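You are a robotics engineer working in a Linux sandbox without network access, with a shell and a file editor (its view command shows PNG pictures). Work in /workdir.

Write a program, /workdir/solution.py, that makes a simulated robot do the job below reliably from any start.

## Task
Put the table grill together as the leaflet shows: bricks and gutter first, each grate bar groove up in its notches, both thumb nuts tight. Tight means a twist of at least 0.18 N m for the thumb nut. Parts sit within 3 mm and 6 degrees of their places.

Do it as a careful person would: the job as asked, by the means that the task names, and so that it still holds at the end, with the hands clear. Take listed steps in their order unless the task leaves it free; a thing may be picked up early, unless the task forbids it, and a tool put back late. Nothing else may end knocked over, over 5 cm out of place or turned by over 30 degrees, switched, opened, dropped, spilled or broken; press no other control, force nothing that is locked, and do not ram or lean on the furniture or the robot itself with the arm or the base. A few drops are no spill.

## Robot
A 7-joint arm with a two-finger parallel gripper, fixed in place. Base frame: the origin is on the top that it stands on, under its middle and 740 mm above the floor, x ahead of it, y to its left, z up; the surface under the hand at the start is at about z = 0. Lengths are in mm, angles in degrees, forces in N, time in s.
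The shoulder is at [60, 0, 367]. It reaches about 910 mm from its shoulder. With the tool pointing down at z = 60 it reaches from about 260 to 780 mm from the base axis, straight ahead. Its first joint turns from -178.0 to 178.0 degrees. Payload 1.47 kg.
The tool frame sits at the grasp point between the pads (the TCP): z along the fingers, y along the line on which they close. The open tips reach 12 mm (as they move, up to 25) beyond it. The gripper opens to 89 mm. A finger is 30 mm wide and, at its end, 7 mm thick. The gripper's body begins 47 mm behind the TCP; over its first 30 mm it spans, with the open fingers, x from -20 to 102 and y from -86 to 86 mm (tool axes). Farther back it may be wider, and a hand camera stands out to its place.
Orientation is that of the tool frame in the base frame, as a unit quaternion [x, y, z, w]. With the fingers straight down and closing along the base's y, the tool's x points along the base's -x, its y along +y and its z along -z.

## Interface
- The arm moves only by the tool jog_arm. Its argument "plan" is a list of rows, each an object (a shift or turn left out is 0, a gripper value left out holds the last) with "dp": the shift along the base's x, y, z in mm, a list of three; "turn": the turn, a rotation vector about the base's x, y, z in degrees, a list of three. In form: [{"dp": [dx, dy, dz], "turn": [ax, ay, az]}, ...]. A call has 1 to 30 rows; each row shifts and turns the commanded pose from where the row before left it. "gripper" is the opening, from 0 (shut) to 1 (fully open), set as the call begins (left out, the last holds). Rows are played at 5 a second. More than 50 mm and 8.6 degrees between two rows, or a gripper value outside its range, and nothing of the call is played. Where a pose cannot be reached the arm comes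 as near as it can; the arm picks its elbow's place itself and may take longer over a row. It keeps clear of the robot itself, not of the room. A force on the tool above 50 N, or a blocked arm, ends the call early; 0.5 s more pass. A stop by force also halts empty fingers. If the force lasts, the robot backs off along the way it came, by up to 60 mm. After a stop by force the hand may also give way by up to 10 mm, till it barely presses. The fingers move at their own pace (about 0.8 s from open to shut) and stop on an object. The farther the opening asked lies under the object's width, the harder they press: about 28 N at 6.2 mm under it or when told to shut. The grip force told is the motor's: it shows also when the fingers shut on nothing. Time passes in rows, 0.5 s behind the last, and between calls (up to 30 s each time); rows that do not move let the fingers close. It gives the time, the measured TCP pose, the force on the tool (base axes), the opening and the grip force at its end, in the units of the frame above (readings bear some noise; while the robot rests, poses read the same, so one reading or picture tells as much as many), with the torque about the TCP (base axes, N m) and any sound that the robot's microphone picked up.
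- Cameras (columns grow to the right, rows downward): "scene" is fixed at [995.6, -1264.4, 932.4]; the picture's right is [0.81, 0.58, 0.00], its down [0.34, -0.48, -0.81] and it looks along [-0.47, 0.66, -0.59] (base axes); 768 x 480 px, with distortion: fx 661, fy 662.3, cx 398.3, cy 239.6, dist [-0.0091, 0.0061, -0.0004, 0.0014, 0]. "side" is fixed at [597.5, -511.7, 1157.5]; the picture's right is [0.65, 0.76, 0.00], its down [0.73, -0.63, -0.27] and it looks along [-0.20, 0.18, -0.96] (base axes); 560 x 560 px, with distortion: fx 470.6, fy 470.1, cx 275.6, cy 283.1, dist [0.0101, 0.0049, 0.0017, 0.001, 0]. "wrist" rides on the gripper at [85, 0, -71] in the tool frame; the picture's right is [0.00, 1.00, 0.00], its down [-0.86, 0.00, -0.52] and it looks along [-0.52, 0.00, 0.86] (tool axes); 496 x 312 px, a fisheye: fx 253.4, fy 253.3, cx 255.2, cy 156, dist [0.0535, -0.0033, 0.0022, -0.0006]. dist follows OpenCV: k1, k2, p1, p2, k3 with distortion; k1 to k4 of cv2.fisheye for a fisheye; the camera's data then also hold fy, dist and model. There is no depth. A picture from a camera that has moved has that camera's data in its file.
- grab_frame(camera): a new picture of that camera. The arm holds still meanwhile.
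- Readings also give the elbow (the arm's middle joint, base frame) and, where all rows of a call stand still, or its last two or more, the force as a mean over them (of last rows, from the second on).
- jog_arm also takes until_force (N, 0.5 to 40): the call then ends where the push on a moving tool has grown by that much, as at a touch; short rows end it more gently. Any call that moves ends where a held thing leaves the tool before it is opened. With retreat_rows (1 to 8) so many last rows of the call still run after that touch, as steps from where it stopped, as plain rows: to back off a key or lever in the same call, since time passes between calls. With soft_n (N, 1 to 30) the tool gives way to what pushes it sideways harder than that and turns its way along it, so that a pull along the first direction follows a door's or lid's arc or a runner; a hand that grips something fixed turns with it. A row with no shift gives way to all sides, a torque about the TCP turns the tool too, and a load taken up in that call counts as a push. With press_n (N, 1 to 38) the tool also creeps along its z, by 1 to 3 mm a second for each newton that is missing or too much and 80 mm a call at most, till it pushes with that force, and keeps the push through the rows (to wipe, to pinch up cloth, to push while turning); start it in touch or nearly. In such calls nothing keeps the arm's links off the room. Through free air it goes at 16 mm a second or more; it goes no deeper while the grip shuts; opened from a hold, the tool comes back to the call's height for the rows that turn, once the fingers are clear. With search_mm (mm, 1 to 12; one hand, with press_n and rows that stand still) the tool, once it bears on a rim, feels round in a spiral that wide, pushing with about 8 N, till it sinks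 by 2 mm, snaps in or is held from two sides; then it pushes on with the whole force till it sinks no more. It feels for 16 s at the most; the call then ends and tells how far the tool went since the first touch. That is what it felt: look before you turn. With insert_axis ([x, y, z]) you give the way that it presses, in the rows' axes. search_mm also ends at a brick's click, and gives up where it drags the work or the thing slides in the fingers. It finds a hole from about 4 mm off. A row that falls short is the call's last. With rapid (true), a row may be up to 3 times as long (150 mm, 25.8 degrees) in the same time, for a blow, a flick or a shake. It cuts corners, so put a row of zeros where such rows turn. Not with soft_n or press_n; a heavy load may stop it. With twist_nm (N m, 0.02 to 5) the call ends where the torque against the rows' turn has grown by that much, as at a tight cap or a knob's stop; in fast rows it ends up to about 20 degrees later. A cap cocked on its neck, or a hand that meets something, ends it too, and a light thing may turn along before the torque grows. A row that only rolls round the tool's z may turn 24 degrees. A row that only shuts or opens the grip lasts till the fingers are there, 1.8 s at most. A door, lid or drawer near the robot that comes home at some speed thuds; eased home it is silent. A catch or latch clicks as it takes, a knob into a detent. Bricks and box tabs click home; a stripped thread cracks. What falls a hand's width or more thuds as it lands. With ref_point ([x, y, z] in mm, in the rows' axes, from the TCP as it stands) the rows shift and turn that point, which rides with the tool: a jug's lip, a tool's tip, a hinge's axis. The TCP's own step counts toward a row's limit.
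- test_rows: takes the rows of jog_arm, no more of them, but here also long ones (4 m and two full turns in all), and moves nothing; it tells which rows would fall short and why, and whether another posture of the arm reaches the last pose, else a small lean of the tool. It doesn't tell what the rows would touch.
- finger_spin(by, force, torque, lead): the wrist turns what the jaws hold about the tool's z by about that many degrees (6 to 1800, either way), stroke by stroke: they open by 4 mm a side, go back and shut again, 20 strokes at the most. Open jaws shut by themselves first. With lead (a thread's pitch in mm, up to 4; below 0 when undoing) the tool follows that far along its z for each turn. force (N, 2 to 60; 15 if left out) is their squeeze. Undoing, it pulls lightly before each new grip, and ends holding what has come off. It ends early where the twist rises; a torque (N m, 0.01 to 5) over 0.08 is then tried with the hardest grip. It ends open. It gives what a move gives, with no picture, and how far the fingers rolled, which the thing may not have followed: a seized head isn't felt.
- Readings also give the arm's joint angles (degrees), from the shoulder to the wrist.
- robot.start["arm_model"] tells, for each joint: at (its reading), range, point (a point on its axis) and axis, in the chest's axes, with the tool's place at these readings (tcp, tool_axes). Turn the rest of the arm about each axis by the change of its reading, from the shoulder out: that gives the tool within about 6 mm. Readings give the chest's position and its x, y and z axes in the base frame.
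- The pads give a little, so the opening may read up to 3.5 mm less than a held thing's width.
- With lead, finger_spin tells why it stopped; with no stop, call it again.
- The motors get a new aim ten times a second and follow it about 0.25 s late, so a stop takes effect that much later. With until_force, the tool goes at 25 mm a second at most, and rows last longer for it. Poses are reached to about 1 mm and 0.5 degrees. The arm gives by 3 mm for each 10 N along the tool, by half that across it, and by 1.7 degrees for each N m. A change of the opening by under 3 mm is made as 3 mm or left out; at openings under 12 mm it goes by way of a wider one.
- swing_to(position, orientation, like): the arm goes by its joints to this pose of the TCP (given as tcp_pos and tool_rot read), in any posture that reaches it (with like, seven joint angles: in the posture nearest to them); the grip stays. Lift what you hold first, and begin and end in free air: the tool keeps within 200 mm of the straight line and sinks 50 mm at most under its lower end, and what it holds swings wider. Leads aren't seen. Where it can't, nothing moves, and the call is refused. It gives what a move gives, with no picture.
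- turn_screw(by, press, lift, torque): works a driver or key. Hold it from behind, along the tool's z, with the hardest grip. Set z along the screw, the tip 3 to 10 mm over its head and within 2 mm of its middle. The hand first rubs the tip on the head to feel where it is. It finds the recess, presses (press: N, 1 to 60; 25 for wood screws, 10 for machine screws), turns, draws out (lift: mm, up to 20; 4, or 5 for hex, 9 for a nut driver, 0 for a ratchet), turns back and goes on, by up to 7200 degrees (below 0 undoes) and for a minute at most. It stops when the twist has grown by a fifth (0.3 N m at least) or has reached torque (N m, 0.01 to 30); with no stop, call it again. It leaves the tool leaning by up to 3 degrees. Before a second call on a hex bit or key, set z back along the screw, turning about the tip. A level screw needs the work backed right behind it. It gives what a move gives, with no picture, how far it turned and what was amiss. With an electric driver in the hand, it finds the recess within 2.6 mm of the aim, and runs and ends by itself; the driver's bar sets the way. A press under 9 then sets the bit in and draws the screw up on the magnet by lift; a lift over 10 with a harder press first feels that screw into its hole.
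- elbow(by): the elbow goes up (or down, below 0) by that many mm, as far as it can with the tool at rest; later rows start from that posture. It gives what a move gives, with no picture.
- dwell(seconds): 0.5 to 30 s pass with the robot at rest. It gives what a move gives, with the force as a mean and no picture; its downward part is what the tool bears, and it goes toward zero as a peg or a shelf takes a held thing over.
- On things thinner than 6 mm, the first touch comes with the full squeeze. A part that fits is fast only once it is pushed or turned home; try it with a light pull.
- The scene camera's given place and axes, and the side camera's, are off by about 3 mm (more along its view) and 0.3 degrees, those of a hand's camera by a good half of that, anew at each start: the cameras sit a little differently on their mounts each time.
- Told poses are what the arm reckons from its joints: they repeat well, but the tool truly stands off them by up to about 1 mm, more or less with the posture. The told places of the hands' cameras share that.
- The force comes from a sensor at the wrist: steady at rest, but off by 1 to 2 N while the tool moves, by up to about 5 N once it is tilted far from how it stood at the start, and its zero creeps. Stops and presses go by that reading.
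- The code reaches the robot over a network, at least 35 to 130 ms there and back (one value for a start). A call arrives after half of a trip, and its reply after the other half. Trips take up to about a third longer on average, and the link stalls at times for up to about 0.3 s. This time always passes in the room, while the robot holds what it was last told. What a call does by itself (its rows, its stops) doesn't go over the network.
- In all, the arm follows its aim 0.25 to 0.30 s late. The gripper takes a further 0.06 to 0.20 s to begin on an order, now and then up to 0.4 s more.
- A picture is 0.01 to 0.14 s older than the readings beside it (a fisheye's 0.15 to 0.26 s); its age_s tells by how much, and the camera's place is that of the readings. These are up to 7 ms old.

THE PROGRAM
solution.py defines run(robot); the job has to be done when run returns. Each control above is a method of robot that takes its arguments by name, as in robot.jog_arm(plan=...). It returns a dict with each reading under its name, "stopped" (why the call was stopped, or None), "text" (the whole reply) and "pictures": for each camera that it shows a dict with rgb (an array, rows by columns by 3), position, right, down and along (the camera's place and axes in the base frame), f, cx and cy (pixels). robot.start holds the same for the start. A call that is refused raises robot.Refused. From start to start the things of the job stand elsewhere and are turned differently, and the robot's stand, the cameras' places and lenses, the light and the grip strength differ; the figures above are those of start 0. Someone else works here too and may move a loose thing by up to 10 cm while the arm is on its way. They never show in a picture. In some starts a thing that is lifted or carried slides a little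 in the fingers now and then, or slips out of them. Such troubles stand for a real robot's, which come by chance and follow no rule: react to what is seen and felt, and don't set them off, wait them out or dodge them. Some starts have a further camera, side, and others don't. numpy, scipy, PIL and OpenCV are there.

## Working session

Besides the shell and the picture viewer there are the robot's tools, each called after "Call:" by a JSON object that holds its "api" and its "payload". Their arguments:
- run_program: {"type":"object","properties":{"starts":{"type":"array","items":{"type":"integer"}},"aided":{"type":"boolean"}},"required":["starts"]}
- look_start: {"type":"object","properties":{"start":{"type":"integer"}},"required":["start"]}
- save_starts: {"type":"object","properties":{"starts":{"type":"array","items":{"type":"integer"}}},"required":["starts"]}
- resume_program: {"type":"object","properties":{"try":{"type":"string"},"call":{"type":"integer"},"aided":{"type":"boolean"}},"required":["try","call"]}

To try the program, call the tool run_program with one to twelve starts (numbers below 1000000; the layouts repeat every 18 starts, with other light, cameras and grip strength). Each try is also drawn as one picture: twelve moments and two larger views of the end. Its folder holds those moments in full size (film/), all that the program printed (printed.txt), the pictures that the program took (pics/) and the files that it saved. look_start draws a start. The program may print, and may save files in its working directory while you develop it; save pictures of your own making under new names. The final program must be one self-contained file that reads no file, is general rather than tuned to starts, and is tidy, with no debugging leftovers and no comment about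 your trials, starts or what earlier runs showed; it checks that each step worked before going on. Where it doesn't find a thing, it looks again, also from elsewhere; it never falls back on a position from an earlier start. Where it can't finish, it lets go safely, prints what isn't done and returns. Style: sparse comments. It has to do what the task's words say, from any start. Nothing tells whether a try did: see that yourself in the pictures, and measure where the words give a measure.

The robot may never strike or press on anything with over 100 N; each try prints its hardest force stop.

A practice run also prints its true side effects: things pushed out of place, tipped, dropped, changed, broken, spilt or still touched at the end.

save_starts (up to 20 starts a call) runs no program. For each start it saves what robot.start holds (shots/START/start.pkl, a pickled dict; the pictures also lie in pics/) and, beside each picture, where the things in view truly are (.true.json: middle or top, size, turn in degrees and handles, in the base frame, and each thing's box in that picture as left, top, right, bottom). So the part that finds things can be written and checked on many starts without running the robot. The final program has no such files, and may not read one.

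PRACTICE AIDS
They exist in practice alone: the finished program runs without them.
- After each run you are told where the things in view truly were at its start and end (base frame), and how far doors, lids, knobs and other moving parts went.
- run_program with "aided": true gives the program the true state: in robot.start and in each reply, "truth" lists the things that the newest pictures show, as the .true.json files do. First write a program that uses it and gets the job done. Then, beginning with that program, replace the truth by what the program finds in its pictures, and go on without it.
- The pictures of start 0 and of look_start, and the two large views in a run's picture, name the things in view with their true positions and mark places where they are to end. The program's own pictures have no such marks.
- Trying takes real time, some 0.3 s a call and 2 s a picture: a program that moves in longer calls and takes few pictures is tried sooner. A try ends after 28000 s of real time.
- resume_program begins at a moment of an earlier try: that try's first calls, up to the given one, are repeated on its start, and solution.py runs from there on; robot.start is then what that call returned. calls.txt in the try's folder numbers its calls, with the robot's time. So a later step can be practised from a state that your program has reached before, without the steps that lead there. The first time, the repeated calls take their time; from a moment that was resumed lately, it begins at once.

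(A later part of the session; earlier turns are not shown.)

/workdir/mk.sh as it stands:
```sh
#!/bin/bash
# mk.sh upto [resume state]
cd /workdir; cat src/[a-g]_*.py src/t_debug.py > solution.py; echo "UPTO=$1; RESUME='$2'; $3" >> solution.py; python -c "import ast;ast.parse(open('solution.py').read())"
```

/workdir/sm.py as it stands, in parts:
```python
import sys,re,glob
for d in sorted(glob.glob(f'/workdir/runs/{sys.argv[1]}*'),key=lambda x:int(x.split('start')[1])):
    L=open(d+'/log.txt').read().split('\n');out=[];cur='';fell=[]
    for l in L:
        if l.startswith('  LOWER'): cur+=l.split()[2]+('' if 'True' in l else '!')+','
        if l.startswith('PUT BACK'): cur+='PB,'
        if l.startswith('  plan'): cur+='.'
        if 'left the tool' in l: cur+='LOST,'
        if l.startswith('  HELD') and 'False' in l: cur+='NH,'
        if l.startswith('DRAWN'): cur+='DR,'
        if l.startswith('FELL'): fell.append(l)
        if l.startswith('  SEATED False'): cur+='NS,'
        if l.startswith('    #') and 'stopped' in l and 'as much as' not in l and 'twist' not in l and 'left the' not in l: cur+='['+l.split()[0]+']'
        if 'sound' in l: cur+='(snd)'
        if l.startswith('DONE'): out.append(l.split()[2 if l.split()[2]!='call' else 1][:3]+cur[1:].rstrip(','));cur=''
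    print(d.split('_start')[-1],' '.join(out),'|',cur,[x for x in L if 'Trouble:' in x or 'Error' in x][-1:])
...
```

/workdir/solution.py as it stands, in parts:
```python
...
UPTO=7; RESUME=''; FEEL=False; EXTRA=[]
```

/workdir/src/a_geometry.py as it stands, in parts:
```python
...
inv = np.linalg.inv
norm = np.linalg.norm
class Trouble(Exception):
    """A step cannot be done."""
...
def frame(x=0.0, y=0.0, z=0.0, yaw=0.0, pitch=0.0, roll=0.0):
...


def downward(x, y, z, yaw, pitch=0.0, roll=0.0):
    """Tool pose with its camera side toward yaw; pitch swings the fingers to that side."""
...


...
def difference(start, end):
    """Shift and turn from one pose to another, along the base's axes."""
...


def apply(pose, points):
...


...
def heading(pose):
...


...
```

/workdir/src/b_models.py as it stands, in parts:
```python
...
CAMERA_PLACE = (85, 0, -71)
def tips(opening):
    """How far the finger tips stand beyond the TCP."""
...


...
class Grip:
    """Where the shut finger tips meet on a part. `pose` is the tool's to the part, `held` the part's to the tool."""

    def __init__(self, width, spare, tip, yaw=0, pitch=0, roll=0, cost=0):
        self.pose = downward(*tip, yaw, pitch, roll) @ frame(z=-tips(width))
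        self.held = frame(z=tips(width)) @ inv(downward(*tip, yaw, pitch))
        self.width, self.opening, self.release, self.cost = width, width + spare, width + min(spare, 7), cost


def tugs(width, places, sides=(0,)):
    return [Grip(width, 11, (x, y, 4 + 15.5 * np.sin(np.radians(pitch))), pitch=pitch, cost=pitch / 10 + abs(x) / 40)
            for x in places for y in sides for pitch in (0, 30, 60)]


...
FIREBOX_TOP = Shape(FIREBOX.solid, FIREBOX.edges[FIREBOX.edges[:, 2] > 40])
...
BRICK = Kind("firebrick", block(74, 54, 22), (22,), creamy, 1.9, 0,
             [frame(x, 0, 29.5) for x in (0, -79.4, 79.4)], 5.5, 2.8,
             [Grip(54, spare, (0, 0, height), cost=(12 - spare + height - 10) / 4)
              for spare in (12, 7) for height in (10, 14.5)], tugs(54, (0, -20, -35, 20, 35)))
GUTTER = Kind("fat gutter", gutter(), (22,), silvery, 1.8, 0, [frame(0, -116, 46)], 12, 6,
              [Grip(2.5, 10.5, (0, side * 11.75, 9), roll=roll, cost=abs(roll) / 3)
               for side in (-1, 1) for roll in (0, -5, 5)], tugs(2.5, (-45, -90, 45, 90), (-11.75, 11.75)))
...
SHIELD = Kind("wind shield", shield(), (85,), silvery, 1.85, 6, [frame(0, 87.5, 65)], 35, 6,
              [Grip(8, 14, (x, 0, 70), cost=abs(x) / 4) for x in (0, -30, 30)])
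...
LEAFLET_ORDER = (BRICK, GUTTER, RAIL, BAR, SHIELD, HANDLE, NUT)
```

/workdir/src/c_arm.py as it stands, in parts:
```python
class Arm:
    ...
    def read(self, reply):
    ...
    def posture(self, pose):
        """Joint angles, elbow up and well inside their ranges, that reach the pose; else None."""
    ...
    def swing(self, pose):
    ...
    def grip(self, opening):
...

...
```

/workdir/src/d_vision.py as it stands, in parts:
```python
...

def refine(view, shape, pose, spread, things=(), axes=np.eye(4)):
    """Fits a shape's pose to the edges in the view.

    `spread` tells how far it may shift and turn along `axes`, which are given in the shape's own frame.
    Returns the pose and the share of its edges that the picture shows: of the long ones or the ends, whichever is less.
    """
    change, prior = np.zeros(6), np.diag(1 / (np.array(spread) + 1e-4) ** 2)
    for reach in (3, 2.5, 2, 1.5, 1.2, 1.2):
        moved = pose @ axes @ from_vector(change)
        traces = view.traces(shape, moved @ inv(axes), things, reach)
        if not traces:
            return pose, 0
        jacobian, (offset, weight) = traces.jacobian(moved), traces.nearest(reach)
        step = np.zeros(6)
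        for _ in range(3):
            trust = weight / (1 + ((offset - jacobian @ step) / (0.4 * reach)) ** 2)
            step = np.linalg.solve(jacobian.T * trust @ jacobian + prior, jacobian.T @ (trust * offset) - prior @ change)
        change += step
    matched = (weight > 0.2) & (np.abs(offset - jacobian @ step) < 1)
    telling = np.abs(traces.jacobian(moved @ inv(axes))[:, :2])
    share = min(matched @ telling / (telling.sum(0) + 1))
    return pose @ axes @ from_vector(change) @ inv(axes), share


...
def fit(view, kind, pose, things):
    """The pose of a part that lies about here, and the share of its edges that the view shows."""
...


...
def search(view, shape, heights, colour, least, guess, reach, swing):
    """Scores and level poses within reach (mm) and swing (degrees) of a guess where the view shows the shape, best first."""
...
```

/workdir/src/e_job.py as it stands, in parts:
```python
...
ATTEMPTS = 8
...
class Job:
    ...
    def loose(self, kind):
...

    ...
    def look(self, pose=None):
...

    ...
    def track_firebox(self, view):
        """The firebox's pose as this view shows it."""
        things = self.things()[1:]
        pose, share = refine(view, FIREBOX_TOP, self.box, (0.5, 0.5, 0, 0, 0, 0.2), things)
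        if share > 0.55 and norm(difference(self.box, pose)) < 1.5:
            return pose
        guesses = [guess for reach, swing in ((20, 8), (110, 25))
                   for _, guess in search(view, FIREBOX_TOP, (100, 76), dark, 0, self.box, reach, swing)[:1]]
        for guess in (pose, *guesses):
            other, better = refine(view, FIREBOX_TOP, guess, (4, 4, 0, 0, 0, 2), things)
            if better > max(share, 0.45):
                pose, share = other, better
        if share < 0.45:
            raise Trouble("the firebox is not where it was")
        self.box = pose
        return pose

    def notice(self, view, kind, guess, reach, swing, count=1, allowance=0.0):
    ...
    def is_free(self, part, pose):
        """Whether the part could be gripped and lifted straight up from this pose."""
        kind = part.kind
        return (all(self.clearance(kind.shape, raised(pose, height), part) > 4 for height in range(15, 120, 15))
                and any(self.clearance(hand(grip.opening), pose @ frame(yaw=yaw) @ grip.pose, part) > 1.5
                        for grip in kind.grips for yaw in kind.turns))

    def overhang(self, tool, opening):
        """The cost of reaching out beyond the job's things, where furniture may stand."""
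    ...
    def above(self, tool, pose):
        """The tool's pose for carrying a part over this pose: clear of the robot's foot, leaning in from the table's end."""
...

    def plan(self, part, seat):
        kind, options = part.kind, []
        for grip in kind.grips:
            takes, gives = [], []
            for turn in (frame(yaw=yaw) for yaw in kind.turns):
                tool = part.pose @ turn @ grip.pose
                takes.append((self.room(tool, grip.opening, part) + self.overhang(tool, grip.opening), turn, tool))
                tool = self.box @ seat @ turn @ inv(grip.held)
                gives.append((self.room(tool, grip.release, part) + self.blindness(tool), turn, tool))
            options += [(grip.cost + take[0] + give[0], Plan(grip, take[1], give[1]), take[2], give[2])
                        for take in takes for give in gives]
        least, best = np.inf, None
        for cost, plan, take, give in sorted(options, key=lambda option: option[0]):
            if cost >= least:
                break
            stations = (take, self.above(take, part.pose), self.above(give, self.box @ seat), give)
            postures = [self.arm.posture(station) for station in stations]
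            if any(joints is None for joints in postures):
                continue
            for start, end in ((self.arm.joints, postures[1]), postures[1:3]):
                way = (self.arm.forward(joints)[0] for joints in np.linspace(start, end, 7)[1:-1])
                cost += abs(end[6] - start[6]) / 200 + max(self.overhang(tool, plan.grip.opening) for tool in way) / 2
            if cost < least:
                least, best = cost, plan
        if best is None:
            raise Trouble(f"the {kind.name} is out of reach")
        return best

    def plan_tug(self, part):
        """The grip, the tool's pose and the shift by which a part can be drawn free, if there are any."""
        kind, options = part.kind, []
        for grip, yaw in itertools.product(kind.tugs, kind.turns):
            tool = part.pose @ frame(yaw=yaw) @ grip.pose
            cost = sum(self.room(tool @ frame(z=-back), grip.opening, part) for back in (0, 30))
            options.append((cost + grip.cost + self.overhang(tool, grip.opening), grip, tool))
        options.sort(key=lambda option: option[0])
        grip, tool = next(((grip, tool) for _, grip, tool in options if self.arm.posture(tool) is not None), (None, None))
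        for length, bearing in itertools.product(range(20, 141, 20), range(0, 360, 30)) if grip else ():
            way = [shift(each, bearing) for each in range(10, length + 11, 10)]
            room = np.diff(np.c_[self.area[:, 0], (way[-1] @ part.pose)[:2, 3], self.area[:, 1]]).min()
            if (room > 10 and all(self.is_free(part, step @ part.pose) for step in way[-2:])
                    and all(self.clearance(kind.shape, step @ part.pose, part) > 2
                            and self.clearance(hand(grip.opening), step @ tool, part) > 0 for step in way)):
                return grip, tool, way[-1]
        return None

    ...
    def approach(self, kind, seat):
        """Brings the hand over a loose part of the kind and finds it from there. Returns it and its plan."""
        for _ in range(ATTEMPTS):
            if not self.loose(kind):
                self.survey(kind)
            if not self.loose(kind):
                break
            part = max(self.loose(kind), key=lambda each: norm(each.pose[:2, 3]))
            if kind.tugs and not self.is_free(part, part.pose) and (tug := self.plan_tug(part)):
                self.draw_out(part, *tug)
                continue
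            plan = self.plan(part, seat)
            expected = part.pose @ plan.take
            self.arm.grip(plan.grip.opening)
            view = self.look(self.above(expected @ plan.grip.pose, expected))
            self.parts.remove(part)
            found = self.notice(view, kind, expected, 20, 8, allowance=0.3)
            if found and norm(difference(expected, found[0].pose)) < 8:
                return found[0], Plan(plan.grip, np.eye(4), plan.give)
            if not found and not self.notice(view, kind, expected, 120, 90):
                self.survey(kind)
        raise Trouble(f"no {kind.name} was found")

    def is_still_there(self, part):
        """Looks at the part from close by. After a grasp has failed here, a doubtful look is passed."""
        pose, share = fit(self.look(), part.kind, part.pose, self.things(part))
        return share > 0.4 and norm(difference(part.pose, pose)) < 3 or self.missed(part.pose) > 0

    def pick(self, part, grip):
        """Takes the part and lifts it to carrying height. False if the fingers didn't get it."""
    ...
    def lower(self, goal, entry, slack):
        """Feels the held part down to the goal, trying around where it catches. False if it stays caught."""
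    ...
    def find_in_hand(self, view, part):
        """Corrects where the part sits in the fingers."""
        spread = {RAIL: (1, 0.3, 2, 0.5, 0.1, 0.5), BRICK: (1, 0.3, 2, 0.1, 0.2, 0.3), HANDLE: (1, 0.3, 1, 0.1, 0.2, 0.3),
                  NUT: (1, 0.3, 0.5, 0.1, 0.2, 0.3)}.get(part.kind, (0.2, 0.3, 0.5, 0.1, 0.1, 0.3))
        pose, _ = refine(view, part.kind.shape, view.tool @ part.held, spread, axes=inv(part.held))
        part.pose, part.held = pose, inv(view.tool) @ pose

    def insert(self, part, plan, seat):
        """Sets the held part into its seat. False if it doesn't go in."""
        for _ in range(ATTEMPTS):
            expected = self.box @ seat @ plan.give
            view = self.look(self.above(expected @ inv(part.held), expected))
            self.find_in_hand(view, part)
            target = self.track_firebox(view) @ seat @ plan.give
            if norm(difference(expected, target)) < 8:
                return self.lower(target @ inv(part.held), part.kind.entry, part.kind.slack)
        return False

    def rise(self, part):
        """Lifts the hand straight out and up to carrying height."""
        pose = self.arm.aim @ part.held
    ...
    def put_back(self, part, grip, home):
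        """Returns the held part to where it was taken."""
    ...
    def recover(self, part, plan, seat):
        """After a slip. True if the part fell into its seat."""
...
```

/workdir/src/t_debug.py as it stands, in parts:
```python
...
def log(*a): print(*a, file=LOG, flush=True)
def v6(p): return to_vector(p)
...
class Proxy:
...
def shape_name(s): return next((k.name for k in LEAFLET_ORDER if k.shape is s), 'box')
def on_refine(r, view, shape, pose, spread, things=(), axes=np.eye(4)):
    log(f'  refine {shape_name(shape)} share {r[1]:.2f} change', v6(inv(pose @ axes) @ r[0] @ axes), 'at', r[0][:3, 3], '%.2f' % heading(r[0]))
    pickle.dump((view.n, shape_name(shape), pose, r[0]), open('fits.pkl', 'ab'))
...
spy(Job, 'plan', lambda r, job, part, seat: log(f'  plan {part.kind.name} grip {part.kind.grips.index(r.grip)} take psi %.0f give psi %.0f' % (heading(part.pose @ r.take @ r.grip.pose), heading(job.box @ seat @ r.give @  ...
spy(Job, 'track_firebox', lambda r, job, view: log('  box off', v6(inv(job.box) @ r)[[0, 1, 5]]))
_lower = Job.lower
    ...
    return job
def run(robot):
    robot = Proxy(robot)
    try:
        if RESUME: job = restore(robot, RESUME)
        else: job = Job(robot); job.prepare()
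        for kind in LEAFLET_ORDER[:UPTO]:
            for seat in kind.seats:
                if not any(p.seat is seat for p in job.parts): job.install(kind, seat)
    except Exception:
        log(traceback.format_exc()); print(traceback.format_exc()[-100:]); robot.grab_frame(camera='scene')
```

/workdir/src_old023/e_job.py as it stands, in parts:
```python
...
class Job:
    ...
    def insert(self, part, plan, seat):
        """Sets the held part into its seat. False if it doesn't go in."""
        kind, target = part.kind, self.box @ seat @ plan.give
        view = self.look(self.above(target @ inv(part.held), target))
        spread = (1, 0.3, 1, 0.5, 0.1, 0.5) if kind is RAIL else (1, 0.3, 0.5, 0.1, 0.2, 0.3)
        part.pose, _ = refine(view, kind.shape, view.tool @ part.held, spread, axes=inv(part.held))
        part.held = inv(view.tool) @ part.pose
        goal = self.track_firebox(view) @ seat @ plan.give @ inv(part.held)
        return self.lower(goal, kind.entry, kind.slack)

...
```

View /workdir/v/a.png

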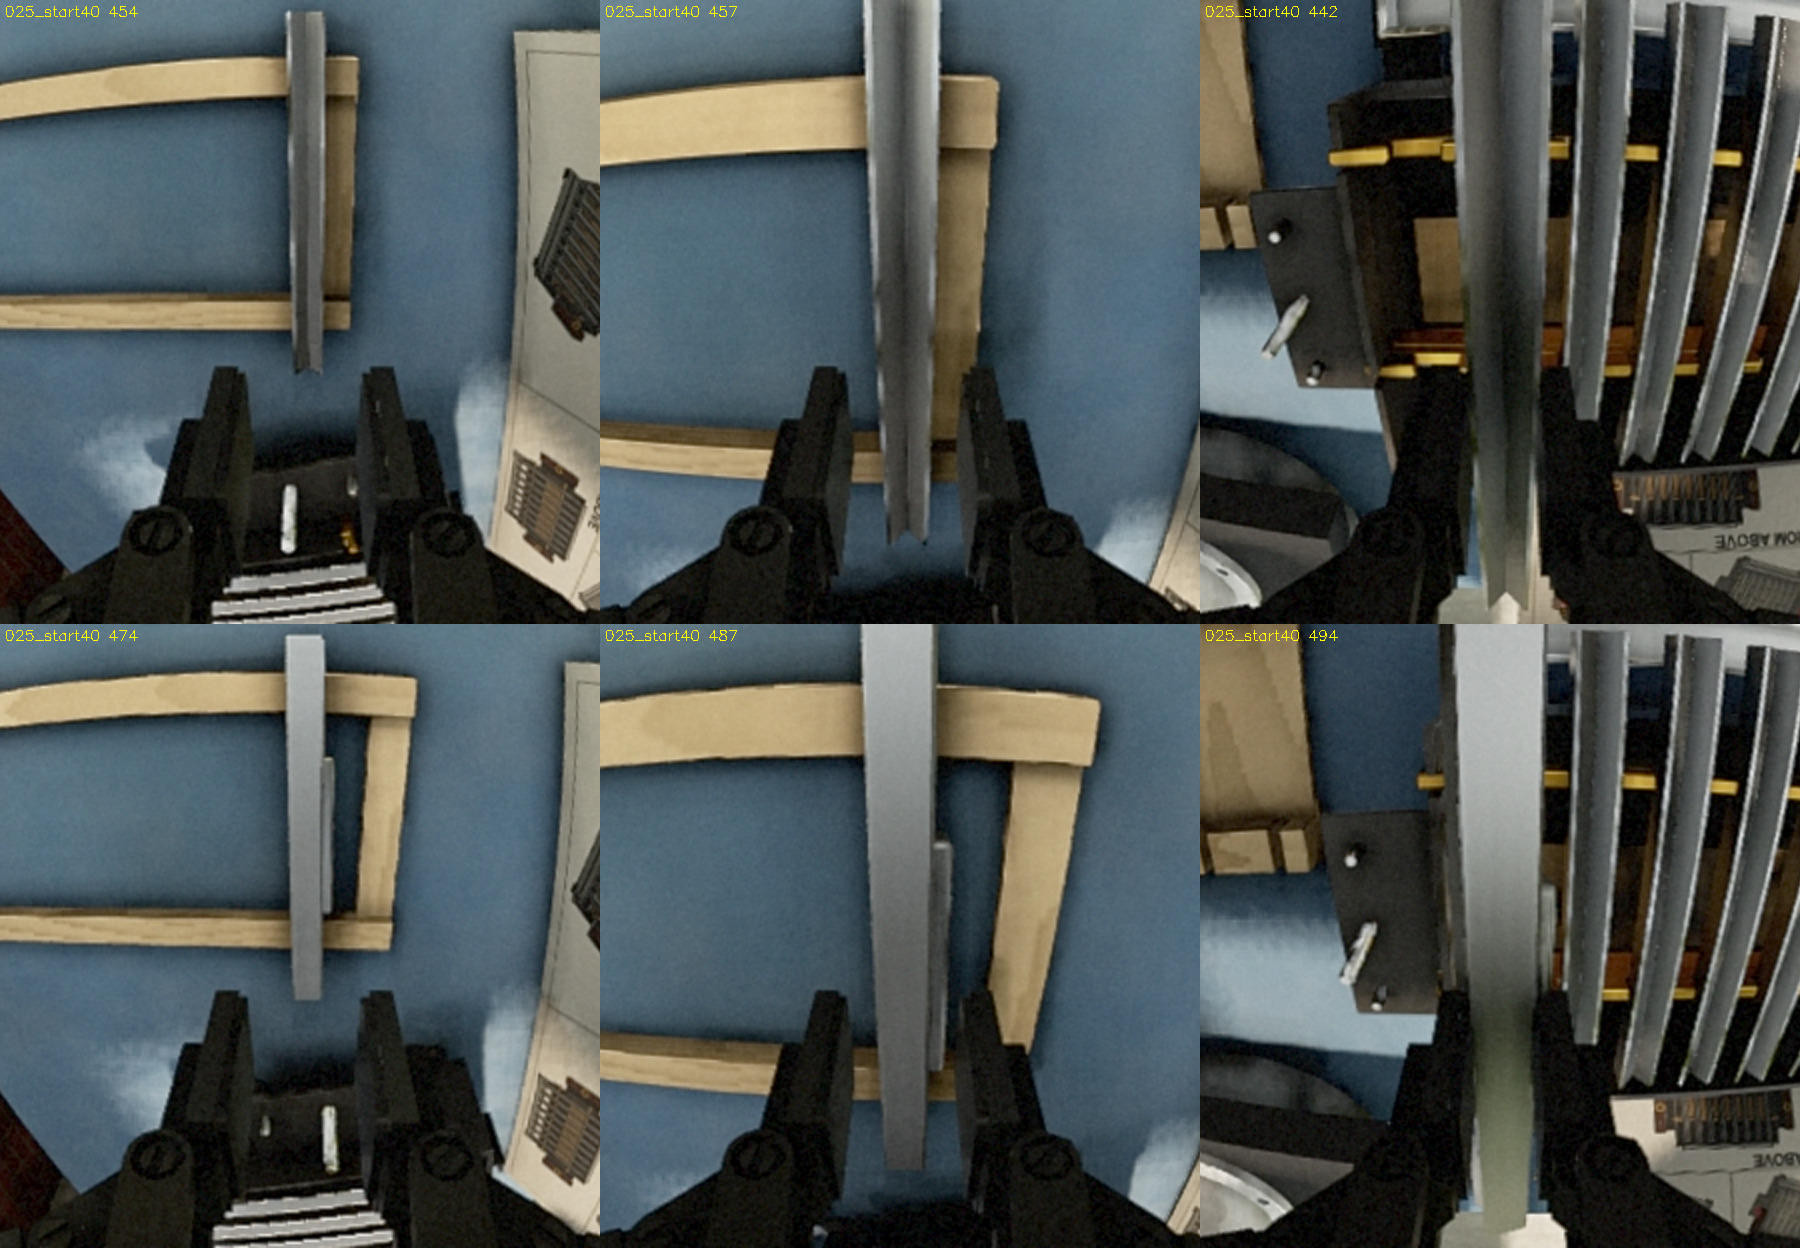

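```bash
cd /workdir && cp -r src src_old025 && python - <<'E'
def sub(p,*pairs):
    s=open(p).read()
    for a,b in zip(pairs[::2],pairs[1::2]):
        assert s.count(a)==1,(p,a,s.count(a)); s=s.replace(a,b)
    open(p,'w').write(s)
sub('src/b_models.py',
'''    def __init__(self, width, spare, tip, yaw=0, pitch=0, roll=0, cost=0):
        self.pose = downward(*tip, yaw, pitch, roll) @ frame(z=-tips(width))
''','''    def __init__(self, width, spare, tip, yaw=0, pitch=0, roll=0, cost=0):
        self.pose = frame(y=1.5 * np.sign(tip[1])) @ downward(*tip, yaw, pitch, roll) @ frame(z=-tips(width))
''',
'Grip(width, 11, (x, y, 4','Grip(width, 10, (x, y, 4',
'Grip(2.5, 10.5, (0,','Grip(2.5, 10, (0,')
sub('src/d_vision.py',
'def refine(view, shape, pose, spread, things=(), axes=np.eye(4)):','def refine(view, shape, pose, spread, things=(), axes=np.eye(4), credit=0):',
'''        if not traces:
            return pose, 0
''','''        if not traces:
            return pose, credit / (credit + 1)
''',
'share = min(matched @ telling / (telling.sum(0) + 1))','share = min((matched @ telling + credit) / (telling.sum(0) + credit + 1))')
sub('src/e_job.py',
'''        """The firebox's pose as this view shows it."""
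        things = self.things()[1:]
        pose, share = refine(view, FIREBOX_TOP, self.box, (0.5, 0.5, 0, 0, 0, 0.2), things)
        if share > 0.55 and norm(difference(self.box, pose)) < 1.5:
            return pose
        guesses = [guess for reach, swing in ((20, 8), (110, 25))
                   for _, guess in search(view, FIREBOX_TOP, (100, 76), dark, 0, self.box, reach, swing)[:1]]
        for guess in (pose, *guesses):
            other, better = refine(view, FIREBOX_TOP, guess, (4, 4, 0, 0, 0, 2), things)
            if better > max(share, 0.45):
                pose, share = other, better
        if share < 0.45:
            raise Trouble("the firebox is not where it was")
        self.box = pose
        return pose
''','''        """The firebox's pose as a close view shows it, or None if that is in doubt."""
        pose, share = refine(view, FIREBOX_TOP, self.box, (0.5, 0.5, 0, 0, 0, 0.2), self.things()[1:])
        return pose if share > 0.55 and norm(difference(self.box, pose)) < 1.5 else None

    def refind_firebox(self, part):
        """Looks at the whole firebox, with the part in hand, in case that it has been moved."""
        for back in (0, 70, -50):
            view = self.look(downward(*self.box[:2, 3], 270, heading(self.arm.aim)) @ frame(back))
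            part.pose = view.tool @ part.held
            guesses = [guess for reach, swing in ((20, 8), (110, 25))
                       for _, guess in search(view, FIREBOX_TOP, (100, 76), dark, 0, self.box, reach, swing)[:1]]
            before, fits = self.box, []
            for self.box in (before, *guesses):
                fits.append(refine(view, FIREBOX_TOP, self.box, (4, 4, 0, 0, 0, 2), self.things()[1:]))
            pose, share = max(fits, key=lambda each: each[1])
            self.box = pose if share > max(0.5, fits[0][1] + 0.1) or share > 0.5 and norm(difference(before, pose)) > 1.5 else before
            if share > 0.5:
                return
        raise Trouble("the firebox is not where it was")
''',
'''    def plan(self, part, seat):''','''    def vantage(self, tool, shape, pose):
        """The tool's pose, moved on until the camera stands beyond the near end of the shape."""
        beyond = apply(inv(tool) @ pose, shape.skin)[:, 0].max() + 5 - CAMERA_PLACE[0]
        further = tool @ frame(max(beyond, 0))
        return tool if self.arm.posture(further) is None else further

    def plan(self, part, seat):''',
'''        grip, tool = next(((grip, tool) for _, grip, tool in options if self.arm.posture(tool) is not None), (None, None))
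''','''        grip, tool = next(((grip, tool) for _, grip, tool in options if self.arm.posture(tool) is not None
                           and self.arm.posture(self.above(tool @ frame(z=-40), part.pose)) is not None), (None, None))
''',
'''self.look(self.above(expected @ plan.grip.pose, expected))''','''self.look(self.vantage(self.above(expected @ plan.grip.pose, expected), kind.shape, expected))''',
'''        pose, share = fit(self.look(), part.kind, part.pose, self.things(part))
''','''        pose, share = refine(self.look(), part.kind.shape, part.pose, (0.3, 0.3, 0, 0, 0, 0.2), self.things(part), credit=20)
''',
'RAIL: (1, 0.3, 2, 0.5, 0.1, 0.5)','RAIL: (0, 0.3, 2, 0.5, 0.1, 0.5)','NUT: (1, 0.3, 0.5, 0.1, 0.2, 0.3)','NUT: (0, 0.3, 0.5, 0.1, 0.2, 0.3)',
'''        for _ in range(ATTEMPTS):
            expected = self.box @ seat @ plan.give
            view = self.look(self.above(expected @ inv(part.held), expected))
            self.find_in_hand(view, part)
            target = self.track_firebox(view) @ seat @ plan.give
            if norm(difference(expected, target)) < 8:
                return self.lower(target @ inv(part.held), part.kind.entry, part.kind.slack)
        return False
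''','''        expected = self.box @ seat @ plan.give
        view = self.look(self.above(expected @ inv(part.held), expected))
        self.find_in_hand(view, part)
        box = self.track_firebox(view)
        if box is None:
            self.refind_firebox(part)
            box = self.box
            self.arm.swing(self.above(box @ seat @ plan.give @ inv(part.held), box @ seat))
        return self.lower(box @ seat @ plan.give @ inv(part.held), part.kind.entry, part.kind.slack)
''',
'''        kind = part.kind
        for share_of_way in (0, 0.3):
            change = share_of_way * (self.box[:2, 3] - apply(self.arm.aim, CAMERA_PLACE)[:2])
            view = self.look(frame(*change) @ self.arm.aim if share_of_way else None)
            target = self.box @ seat @ plan.give
''','''        kind, target = part.kind, self.box @ seat @ plan.give
        tool = self.vantage(self.arm.aim, kind.shape, target)
        for share_of_way in (0, 0.3):
            view = self.look(frame(*share_of_way * (self.box[:2, 3] - apply(tool, CAMERA_PLACE)[:2])) @ tool)
''')
sub('src/t_debug.py','def on_refine(r, view, shape, pose, spread, things=(), axes=np.eye(4)):','def on_refine(r, view, shape, pose, spread, things=(), axes=np.eye(4), credit=0):',
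"log('  box off', v6(inv(job.box) @ r)[[0, 1, 5]]))","log('  box off', v6(inv(job.box) @ r)[[0, 1, 5]] if r is not None else 'DOUBT'))",
'''def run(robot):
    robot = Proxy(robot)
''','''def stress(job, rounds):
    gone = set()
    for _ in range(rounds):
        for kind in LEAFLET_ORDER:
            for part in sorted(job.loose(kind), key=lambda e: -norm(e.pose[:2, 3])):
                if part in gone or kind.tugs and not job.is_free(part, part.pose): continue
                plan = job.plan(part, kind.seats[0]); expected = part.pose @ plan.take; job.arm.grip(plan.grip.opening)
                view = job.look(job.vantage(job.above(expected @ plan.grip.pose, expected), kind.shape, expected))
                pose, share = fit(view, kind, expected, job.things(part))
                if share < 0.5: gone.add(part); log('SKIP', kind.name); continue
                part.pose = home = pose; goal = job.box @ kind.seats[0] @ plan.give
                try:
                    if job.pick(part, plan.grip):
                        job.find_in_hand(job.look(job.above(goal @ inv(part.held), goal)), part); job.put_back(part, plan.grip, home); log('DONE', kind.name, 'x')
                except Lost:
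                    part.pose = home; job.recover(part, plan, kind.seats[0]); part.pose = home; log('DONE', kind.name, 'x')
                    job.look(downward(*home[:2, 3], 240, heading(job.arm.aim)))
STRESS = 0
def run(robot):
    robot = Proxy(robot)
''',
'''        for kind in LEAFLET_ORDER[:UPTO]:''','''        if STRESS: return stress(job, STRESS)
        for kind in LEAFLET_ORDER[:UPTO]:''')
E
./mk.sh 7 '' 'STRESS=4'; grep -l "left the tool" runs/02[0-5]*/log.txt | tr '\n' ' '; grep -c "left the tool" $(grep -l "left the tool" runs/02[0-5]*/log.txt) | tr '\n' ' '
```

```text
runs/020_start12/log.txt runs/020_start7/log.txt runs/024_start22/log.txt runs/024_start23/log.txt runs/024_start29/log.txt runs/025_start40/log.txt runs/025_start41/log.txt runs/020_start12/log.txt:1 runs/020_start7/log.txt:1 runs/024_start22/log.txt:3 runs/024_start23/log.txt:4 runs/024_start29/log.txt:1 runs/025_start40/log.txt:2 runs/025_start41/log.txt:1 
```

Call:
{"api": "run_program", "payload": {"starts": [22,23,29], "aided": true}}

```text
start 22: the program ran to its end; ended at 1102 s after 631 calls; force stops 0; side effects: none; picture: runs/026_start22/film.png
truly, at the start (base frame, mm): grill firebox middle [314.0, -294.0, 58.0], turned 95.0 degrees; firebrick middle [532.0, -466.0, 11.0], turned 178.0 degrees; firebrick middle [505.0, -376.0, 11.0], turned 168.0 degrees; firebrick middle [499.0, -281.0, 11.0], turned 175.0 degrees; fat gutter middle [338.0, 99.0, 11.0], turned -179.0 degrees; notched rail middle [362.0, -65.0, 20.0], turned -176.0 degrees; notched rail middle [359.0, -21.0, 20.0], turned -176.0 degrees; wind shield middle [356.0, 25.0, 50.0], turned -176.0 degrees; grate bar middle [520.0, -638.0, 18.0], turned 169.0 degrees; grate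 bar middle [485.0, -632.0, 18.0], turned 169.0 degrees; grate bar middle [449.0, -625.0, 18.0], turned 169.0 degrees; grate bar middle [414.0, -618.0, 18.0], turned 169.0 degrees; grate bar middle [379.0, -612.0, 18.0], turned 169.0 degrees; grate bar middle [343.0, -605.0, 18.0], turned 169.0 degrees; grate bar middle [308.0, -598.0, 18.0], turned 169.0 degrees; grate bar middle [272.0, -592.0, 18.0], turned 169.0 degrees
truly, at the end (base frame, mm): grill firebox middle [314.0, -294.0, 58.0], turned 95.0 degrees; firebrick middle [530.0, -467.0, 11.0], turned 178.0 degrees; firebrick middle [503.0, -376.0, 11.0], turned 168.0 degrees; firebrick middle [427.0, -284.0, 11.0], turned 175.0 degrees; fat gutter middle [339.0, 96.0, 11.0], turned -179.0 degrees; notched rail middle [361.0, -65.0, 21.0], turned -177.0 degrees; notched rail middle [358.0, -21.0, 21.0], turned -177.0 degrees; wind shield middle [364.0, 24.0, 61.0], turned -176.0 degrees; grate bar middle [520.0, -639.0, 18.0], turned 172.0 degrees; grate bar middle [484.0, -632.0, 18.0], turned 169.0 degrees; grate bar middle [449.0, -625.0, 18.0], turned 169.0 degrees; grate bar middle [414.0, -618.0, 18.0], turned 169.0 degrees; grate bar middle [379.0, -612.0, 18.0], turned 169.0 degrees; grate bar middle [343.0, -605.0, 18.0], turned 169.0 degrees; grate bar middle [308.0, -599.0, 18.0], turned 169.0 degrees; grate bar middle [273.0, -592.0, 18.0], turned 169.0 degrees
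84, in swing
    raise Trouble("a pose is out of reach")
<run_path>.Trouble: a pose is out of reach

start 23: the program ran to its end; ended at 318 s after 184 calls; force stops 0; side effects: none; picture: runs/026_start23/film.png
truly, at the start (base frame, mm): grill firebox middle [310.0, -313.0, 58.0], turned 85.0 degrees; firebrick middle [537.0, -467.0, 11.0], turned 169.0 degrees; firebrick middle [492.0, -375.0, 11.0], turned -177.0 degrees; firebrick middle [536.0, -303.0, 11.0], turned 178.0 degrees; fat gutter middle [302.0, 105.0, 11.0], turned -173.0 degrees; notched rail middle [311.0, -62.0, 20.0], turned -174.0 degrees; notched rail middle [306.0, -17.0, 20.0], turned -174.0 degrees; wind shield middle [301.0, 28.0, 50.0], turned -174.0 degrees; grate bar middle [474.0, -645.0, 18.0], turned 176.0 degrees; grate bar middle [438.0, -643.0, 18.0], turned 176.0 degrees; grate bar middle [402.0, -640.0, 18.0], turned 176.0 degrees; grate bar middle [366.0, -638.0, 18.0], turned 176.0 degrees; grate bar middle [330.0, -636.0, 18.0], turned 176.0 degrees; grate bar middle [294.0, -633.0, 18.0], turned 176.0 degrees; grate bar middle [258.0, -631.0, 18.0], turned 176.0 degrees; grate bar middle [222.0, -629.0, 18.0], turned 176.0 degrees
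truly, at the end (base frame, mm): grill firebox middle [310.0, -313.0, 58.0], turned 85.0 degrees; firebrick middle [538.0, -460.0, 11.0], turned 133.0 degrees; firebrick middle [491.0, -376.0, 11.0], turned -177.0 degrees; firebrick middle [536.0, -303.0, 11.0], turned 178.0 degrees; fat gutter middle [302.0, 105.0, 11.0], turned -173.0 degrees; notched rail middle [310.0, -62.0, 21.0], turned -174.0 degrees; notched rail middle [306.0, -17.0, 20.0], turned -174.0 degrees; wind shield middle [301.0, 28.0, 50.0], turned -174.0 degrees; grate bar middle [473.0, -645.0, 18.0], turned 176.0 degrees; grate bar middle [438.0, -642.0, 18.0], turned 176.0 degrees; grate bar middle [402.0, -640.0, 18.0], turned 176.0 degrees; grate bar middle [366.0, -638.0, 18.0], turned 176.0 degrees; grate bar middle [330.0, -636.0, 18.0], turned 176.0 degrees; grate bar middle [294.0, -633.0, 18.0], turned 176.0 degrees; grate bar middle [258.0, -631.0, 18.0], turned 176.0 degrees; grate bar middle [222.0, -629.0, 18.0], turned 176.0 degrees
84, in swing
    raise Trouble("a pose is out of reach")
<run_path>.Trouble: a pose is out of reach

start 29: the program ran to its end; ended at 422 s after 250 calls; force stops 0; side effects: none; picture: runs/026_start29/film.png
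truly, at the start (base frame, mm): grill firebox middle [248.0, -364.0, 58.0], turned 87.0 degrees; firebrick middle [455.0, -505.0, 11.0], turned -178.0 degrees; firebrick middle [432.0, -425.0, 11.0], turned -171.0 degrees; firebrick middle [470.0, -341.0, 11.0], turned 175.0 degrees; fat gutter middle [346.0, 50.0, 11.0], turned 175.0 degrees; notched rail middle [271.0, -118.0, 20.0], turned -174.0 degrees; notched rail middle [267.0, -74.0, 20.0], turned -174.0 degrees; wind shield middle [262.0, -28.0, 50.0], turned -174.0 degrees; grate bar middle [407.0, -667.0, 18.0], turned -180.0 degrees; grate bar middle [371.0, -667.0, 18.0], turned -180.0 degrees; grate bar middle [335.0, -668.0, 18.0], turned -180.0 degrees; grate bar middle [299.0, -668.0, 18.0], turned -180.0 degrees; grate bar middle [263.0, -668.0, 18.0], turned -180.0 degrees; grate bar middle [227.0, -668.0, 18.0], turned -180.0 degrees; grate bar middle [191.0, -669.0, 18.0], turned -180.0 degrees; grate bar middle [155.0, -669.0, 18.0], turned -180.0 degrees
truly, at the end (base frame, mm): grill firebox middle [248.0, -364.0, 58.0], turned 87.0 degrees; firebrick middle [455.0, -506.0, 11.0], turned -178.0 degrees; firebrick middle [431.0, -425.0, 11.0], turned -171.0 degrees; firebrick middle [470.0, -342.0, 11.0], turned 175.0 degrees; fat gutter middle [345.0, 50.0, 11.0], turned 175.0 degrees; notched rail middle [272.0, -118.0, 21.0], turned -175.0 degrees; notched rail middle [268.0, -73.0, 21.0], turned -174.0 degrees; wind shield middle [262.0, -28.0, 50.0], turned -174.0 degrees; grate bar middle [408.0, -668.0, 18.0], turned -180.0 degrees; grate bar middle [371.0, -668.0, 18.0], turned -180.0 degrees; grate bar middle [336.0, -667.0, 18.0], turned 180.0 degrees; grate bar middle [299.0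, -668.0, 18.0], turned -180.0 degrees; grate bar middle [263.0, -668.0, 18.0], turned -180.0 degrees; grate bar middle [227.0, -668.0, 18.0], turned -180.0 degrees; grate bar middle [191.0, -669.0, 18.0], turned -180.0 degrees; grate bar middle [155.0, -669.0, 18.0], turned -180.0 degrees
84, in swing
    raise Trouble("a pose is out of reach")
<run_path>.Trouble: a pose is out of reach
```

```bash
cd /workdir; python sm.py 026 | cut -c1-400; for s in 22 23 29; do grep -A12 Traceback runs/026_start$s/log.txt | grep "line.*in " | tail -4 | awk '{printf "%s ", $NF}'; echo; done
```

```text
22 x1,PB x1,PB x1,PB gut1,PB rai1,PB rai2,PB bar1,PB bar1,PB bar1,PB bar1,PB bar1,PB bar1,PB bar1,PB bar1,PB shi21!,PB x1,PB nutNH,.1,PB nut1,PB x1,PB x1,PB gutNH,.LOST rai1,PB rai2,PB barLOST |  ['<run_path>.Trouble: a pose is out of reach']
      FELL 560 fat gutter from [337.  95.  21.] home [338.  98.  -0.] ([339.0, 96.0, 11.0], -179.0, 0)
      FELL 625 grate bar from [ 519. -640.  156.] home [ 520. -639.   12.] ([520.0, -639.0, 18.0], 172.0, 0)
23 xLOST x1,PB x1,PB gut1,PB rai1,PB barNH,.1,PB barLOST |  ['<run_path>.Trouble: a pose is out of reach']
      FELL 40 firebrick from [ 538. -467.   34.] home [ 537. -467.   -0.] ([538.0, -460.0, 11.0], 133.0, 0)
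      FELL 178 grate bar from [ 438. -642.   36.] home [ 437. -643.   12.] ([438.0, -642.0, 18.0], 176.0, 0)
29 x1,PB x1,PB x1,PB gut1,PB rai1,PB rai bar1,PB bar1,PB barLOST |  ['<run_path>.Trouble: a pose is out of reach']
      FELL 182 notched rail from [268. -72.  58.] home [267. -73.   6.] ([268.0, -73.0, 21.0], -174.0, 0)
      FELL 244 grate bar from [ 335. -667.   37.] home [ 336. -667.   12.] ([336.0, -667.0, 18.0], 180.0, 0)
stress g look swing 
stress g look swing 
stress g look swing 
```

```bash
cd /workdir && python - <<'E'
p='src/t_debug.py';s=open(p).read()
s=s.replace("job.look(downward(*home[:2, 3], 240, heading(job.arm.aim)))","job.look(job.above(home @ plan.grip.pose, home))")
s=s.replace("if part in gone or kind.tugs","if part in gone or kind is BRICK and _ or kind is SHIELD and _ < rounds - 1 or kind.tugs")
open(p,'w').write(s)
E
./mk.sh 7 '' 'STRESS=4'
```

```text
(no output)
```

Call:
{"api": "run_program", "payload": {"starts": [23,29], "aided": true}}

```text
start 23: the program ran to its end; ended at 2513 s after 1479 calls; force stops 0; side effects: tg grip1 on the floor; picture: runs/027_start23/film.png
truly, at the start (base frame, mm): grill firebox middle [310.0, -313.0, 58.0], turned 85.0 degrees; firebrick middle [537.0, -467.0, 11.0], turned 169.0 degrees; firebrick middle [492.0, -375.0, 11.0], turned -177.0 degrees; firebrick middle [536.0, -303.0, 11.0], turned 178.0 degrees; fat gutter middle [302.0, 105.0, 11.0], turned -173.0 degrees; notched rail middle [311.0, -62.0, 20.0], turned -174.0 degrees; notched rail middle [306.0, -17.0, 20.0], turned -174.0 degrees; wind shield middle [301.0, 28.0, 50.0], turned -174.0 degrees; grate bar middle [474.0, -645.0, 18.0], turned 176.0 degrees; grate bar middle [438.0, -643.0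, 18.0], turned 176.0 degrees; grate bar middle [402.0, -640.0, 18.0], turned 176.0 degrees; grate bar middle [366.0, -638.0, 18.0], turned 176.0 degrees; grate bar middle [330.0, -636.0, 18.0], turned 176.0 degrees; grate bar middle [294.0, -633.0, 18.0], turned 176.0 degrees; grate bar middle [258.0, -631.0, 18.0], turned 176.0 degrees; grate bar middle [222.0, -629.0, 18.0], turned 176.0 degrees
truly, at the end (base frame, mm): grill firebox middle [310.0, -313.0, 58.0], turned 85.0 degrees; firebrick middle [536.0, -467.0, 11.0], turned 169.0 degrees; firebrick middle [491.0, -376.0, 11.0], turned -176.0 degrees; firebrick middle [535.0, -302.0, 11.0], turned 178.0 degrees; fat gutter middle [303.0, 102.0, 11.0], turned -172.0 degrees; notched rail middle [314.0, -62.0, 21.0], turned -175.0 degrees; notched rail middle [305.0, -18.0, 21.0], turned -175.0 degrees; wind shield middle [305.0, 27.0, 50.0], turned -175.0 degrees; grate bar middle [474.0, -647.0, 18.0], turned 177.0 degrees; grate bar middle [440.0, -644.0, 18.0], turned 177.0 degrees; grate bar middle [404.0, -642.0, 18.0], turned 177.0 degrees; grate bar middle [372.0, -641.0, 18.0], turned 175.0 degrees; grate bar middle [332.0, -638.0, 18.0], turned 177.0 degrees; grate bar middle [297.0, -633.0, 18.0], turned 177.0 degrees; grate bar middle [259.0, -633.0, 18.0], turned 177.0 degrees; grate bar middle [224.0, -630.0, 18.0], turned 177.0 degrees

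start 29: the program ran to its end; ended at 2305 s after 1309 calls; force stops 0; side effects: none; picture: runs/027_start29/film.png
truly, at the start (base frame, mm): grill firebox middle [248.0, -364.0, 58.0], turned 87.0 degrees; firebrick middle [455.0, -505.0, 11.0], turned -178.0 degrees; firebrick middle [432.0, -425.0, 11.0], turned -171.0 degrees; firebrick middle [470.0, -341.0, 11.0], turned 175.0 degrees; fat gutter middle [346.0, 50.0, 11.0], turned 175.0 degrees; notched rail middle [271.0, -118.0, 20.0], turned -174.0 degrees; notched rail middle [267.0, -74.0, 20.0], turned -174.0 degrees; wind shield middle [262.0, -28.0, 50.0], turned -174.0 degrees; grate bar middle [407.0, -667.0, 18.0], turned -180.0 degrees; grate bar middle [371.0, -667.0, 18.0], turned -180.0 degrees; grate bar middle [335.0, -668.0, 18.0], turned -180.0 degrees; grate bar middle [299.0, -668.0, 18.0], turned -180.0 degrees; grate bar middle [263.0, -668.0, 18.0], turned -180.0 degrees; grate bar middle [227.0, -668.0, 18.0], turned -180.0 degrees; grate bar middle [191.0, -669.0, 18.0], turned -180.0 degrees; grate bar middle [155.0, -669.0, 18.0], turned -180.0 degrees
truly, at the end (base frame, mm): grill firebox middle [248.0, -364.0, 58.0], turned 87.0 degrees; firebrick middle [247.0, -397.0, 48.0], turned -22.0 degrees; firebrick middle [431.0, -425.0, 11.0], turned -172.0 degrees; firebrick middle [285.0, -282.0, 51.0], turned 87.0 degrees; fat gutter middle [345.0, 51.0, 11.0], turned 176.0 degrees; notched rail middle [274.0, -118.0, 21.0], turned -174.0 degrees; notched rail middle [358.0, -205.0, 3.0], turned 153.0 degrees; wind shield middle [262.0, -27.0, 50.0], turned -174.0 degrees; grate bar middle [409.0, -670.0, 18.0], turned -180.0 degrees; grate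 bar middle [373.0, -669.0, 18.0], turned -180.0 degrees; grate bar middle [336.0, -668.0, 18.0], turned -180.0 degrees; grate bar middle [300.0, -669.0, 18.0], turned 180.0 degrees; grate bar middle [266.0, -668.0, 18.0], turned -179.0 degrees; grate bar middle [230.0, -673.0, 18.0], turned -179.0 degrees; grate bar middle [195.0, -669.0, 18.0], turned -180.0 degrees; grate bar middle [174.0, -670.0, 18.0], turned -179.0 degrees
```

```bash
cd /workdir && python sm.py 027 | cut -c1-130 | grep FELL; for s in 23 29; do echo "lifts $(grep -c 'HELD True' runs/027_start$s/log.txt)"; grep "left the tool" runs/027_start$s/log.txt | awk '{print $1,$3,$4}' | tr '\n' ';';  grep SKIP runs/027_start$s/log.txt | tr '\n' ';'; grep -h "sound" runs/027_start$s/log.txt | sed 's/ t=.*sound/ sound/' | cut -c1-80; done
```

```text
      FELL 333 handle from [ 562. -128.  155.] home [ 563. -128.   -0.]
      FELL 1075 handle from [ 523. -121.  154.] home [519.  51.  -0.]
      FELL 1120 thumb nut from [ 475. -135.  155.] home [ 475. -135.    0.]
      FELL 1281 grate bar from [ 370. -640.  146.] home [ 368. -640.   12.] ([372.0, -641.0, 18.0], 175.0, 0)
      FELL 39 firebrick from [ 245. -382.  160.] home [ 455. -505.   -0.] ([244.0, -387.0, 47.0], -31.0, 3)
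      FELL 87 firebrick from [ 263. -371.  158.] home [ 471. -341.   -0.] ([285.0, -282.0, 51.0], 87.0, 150)
      FELL 162 notched rail from [ 335. -190.  169.] home [267. -73.   6.] ([339.0, -173.0, 29.0], 147.0, 7)
      FELL 863 grate bar from [ 228. -668.  136.] home [ 228. -669.   12.] ([229.0, -672.0, 18.0], -179.0, 0)
      FELL 1197 grate bar from [ 158. -671.  130.] home [ 158. -670.   12.] ([174.0, -670.0, 18.0], -179.0, 0)
lifts 56
#333 jog_arm 5;#1075 swing_to 0;#1120 swing_to 0;#1281 jog_arm 4;SKIP handle;SKIP handle;SKIP thumb nut;lifts 55
#39 swing_to 0;#87 swing_to 0;#162 swing_to 0;#863 jog_arm 4;#1197 jog_arm 4;SKIP notched rail;SKIP grate bar;
```

```bash
cd /workdir && python - <<'E'
import glob,re
for d in sorted(glob.glob('runs/02[0-7]*')):
    try: L=open(d+'/log.txt').read().split('\n')
    except: continue
    out=[]
    for i,l in enumerate(L):
        if l.startswith('  plan'): k=' '.join(l.split()[1:3])
        if 'left the tool' in l:
            p=re.search(r'p=\[(.*?)\]',l).group(1);out.append(f"{k.replace(' grip','')}:{l.split()[2][:3]}:z{float(p.split(',')[2]):.0f}")
    if out: print(d[5:],sum('HELD' in l and 'False' not in l for l in L),*out)
E
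```

```text
020_start12 0 firebrick:jog:z60
020_start7 0 firebrick:jog:z61
024_start22 15 firebrick:swi:z196 notched rail:jog:z69 grate bar:jog:z183
024_start23 20 firebrick:swi:z208 notched rail:jog:z160 grate bar:jog:z70 handle:jog:z65
024_start29 19 grate bar:jog:z179
025_start40 14 firebrick:jog:z61 grate bar:jog:z186
025_start41 14 grate bar:jog:z70
026_start22 22 fat gutter:jog:z58 grate bar:jog:z190
026_start23 6 firebrick:jog:z72 grate bar:jog:z70
026_start29 8 grate bar:jog:z72
027_start23 56 handle:jog:z189 handle:swi:z186 thumb nut:swi:z183 grate bar:jog:z180
027_start29 55 firebrick:swi:z197 firebrick:swi:z195 notched rail:swi:z211 grate bar:jog:z170 grate bar:jog:z165
```

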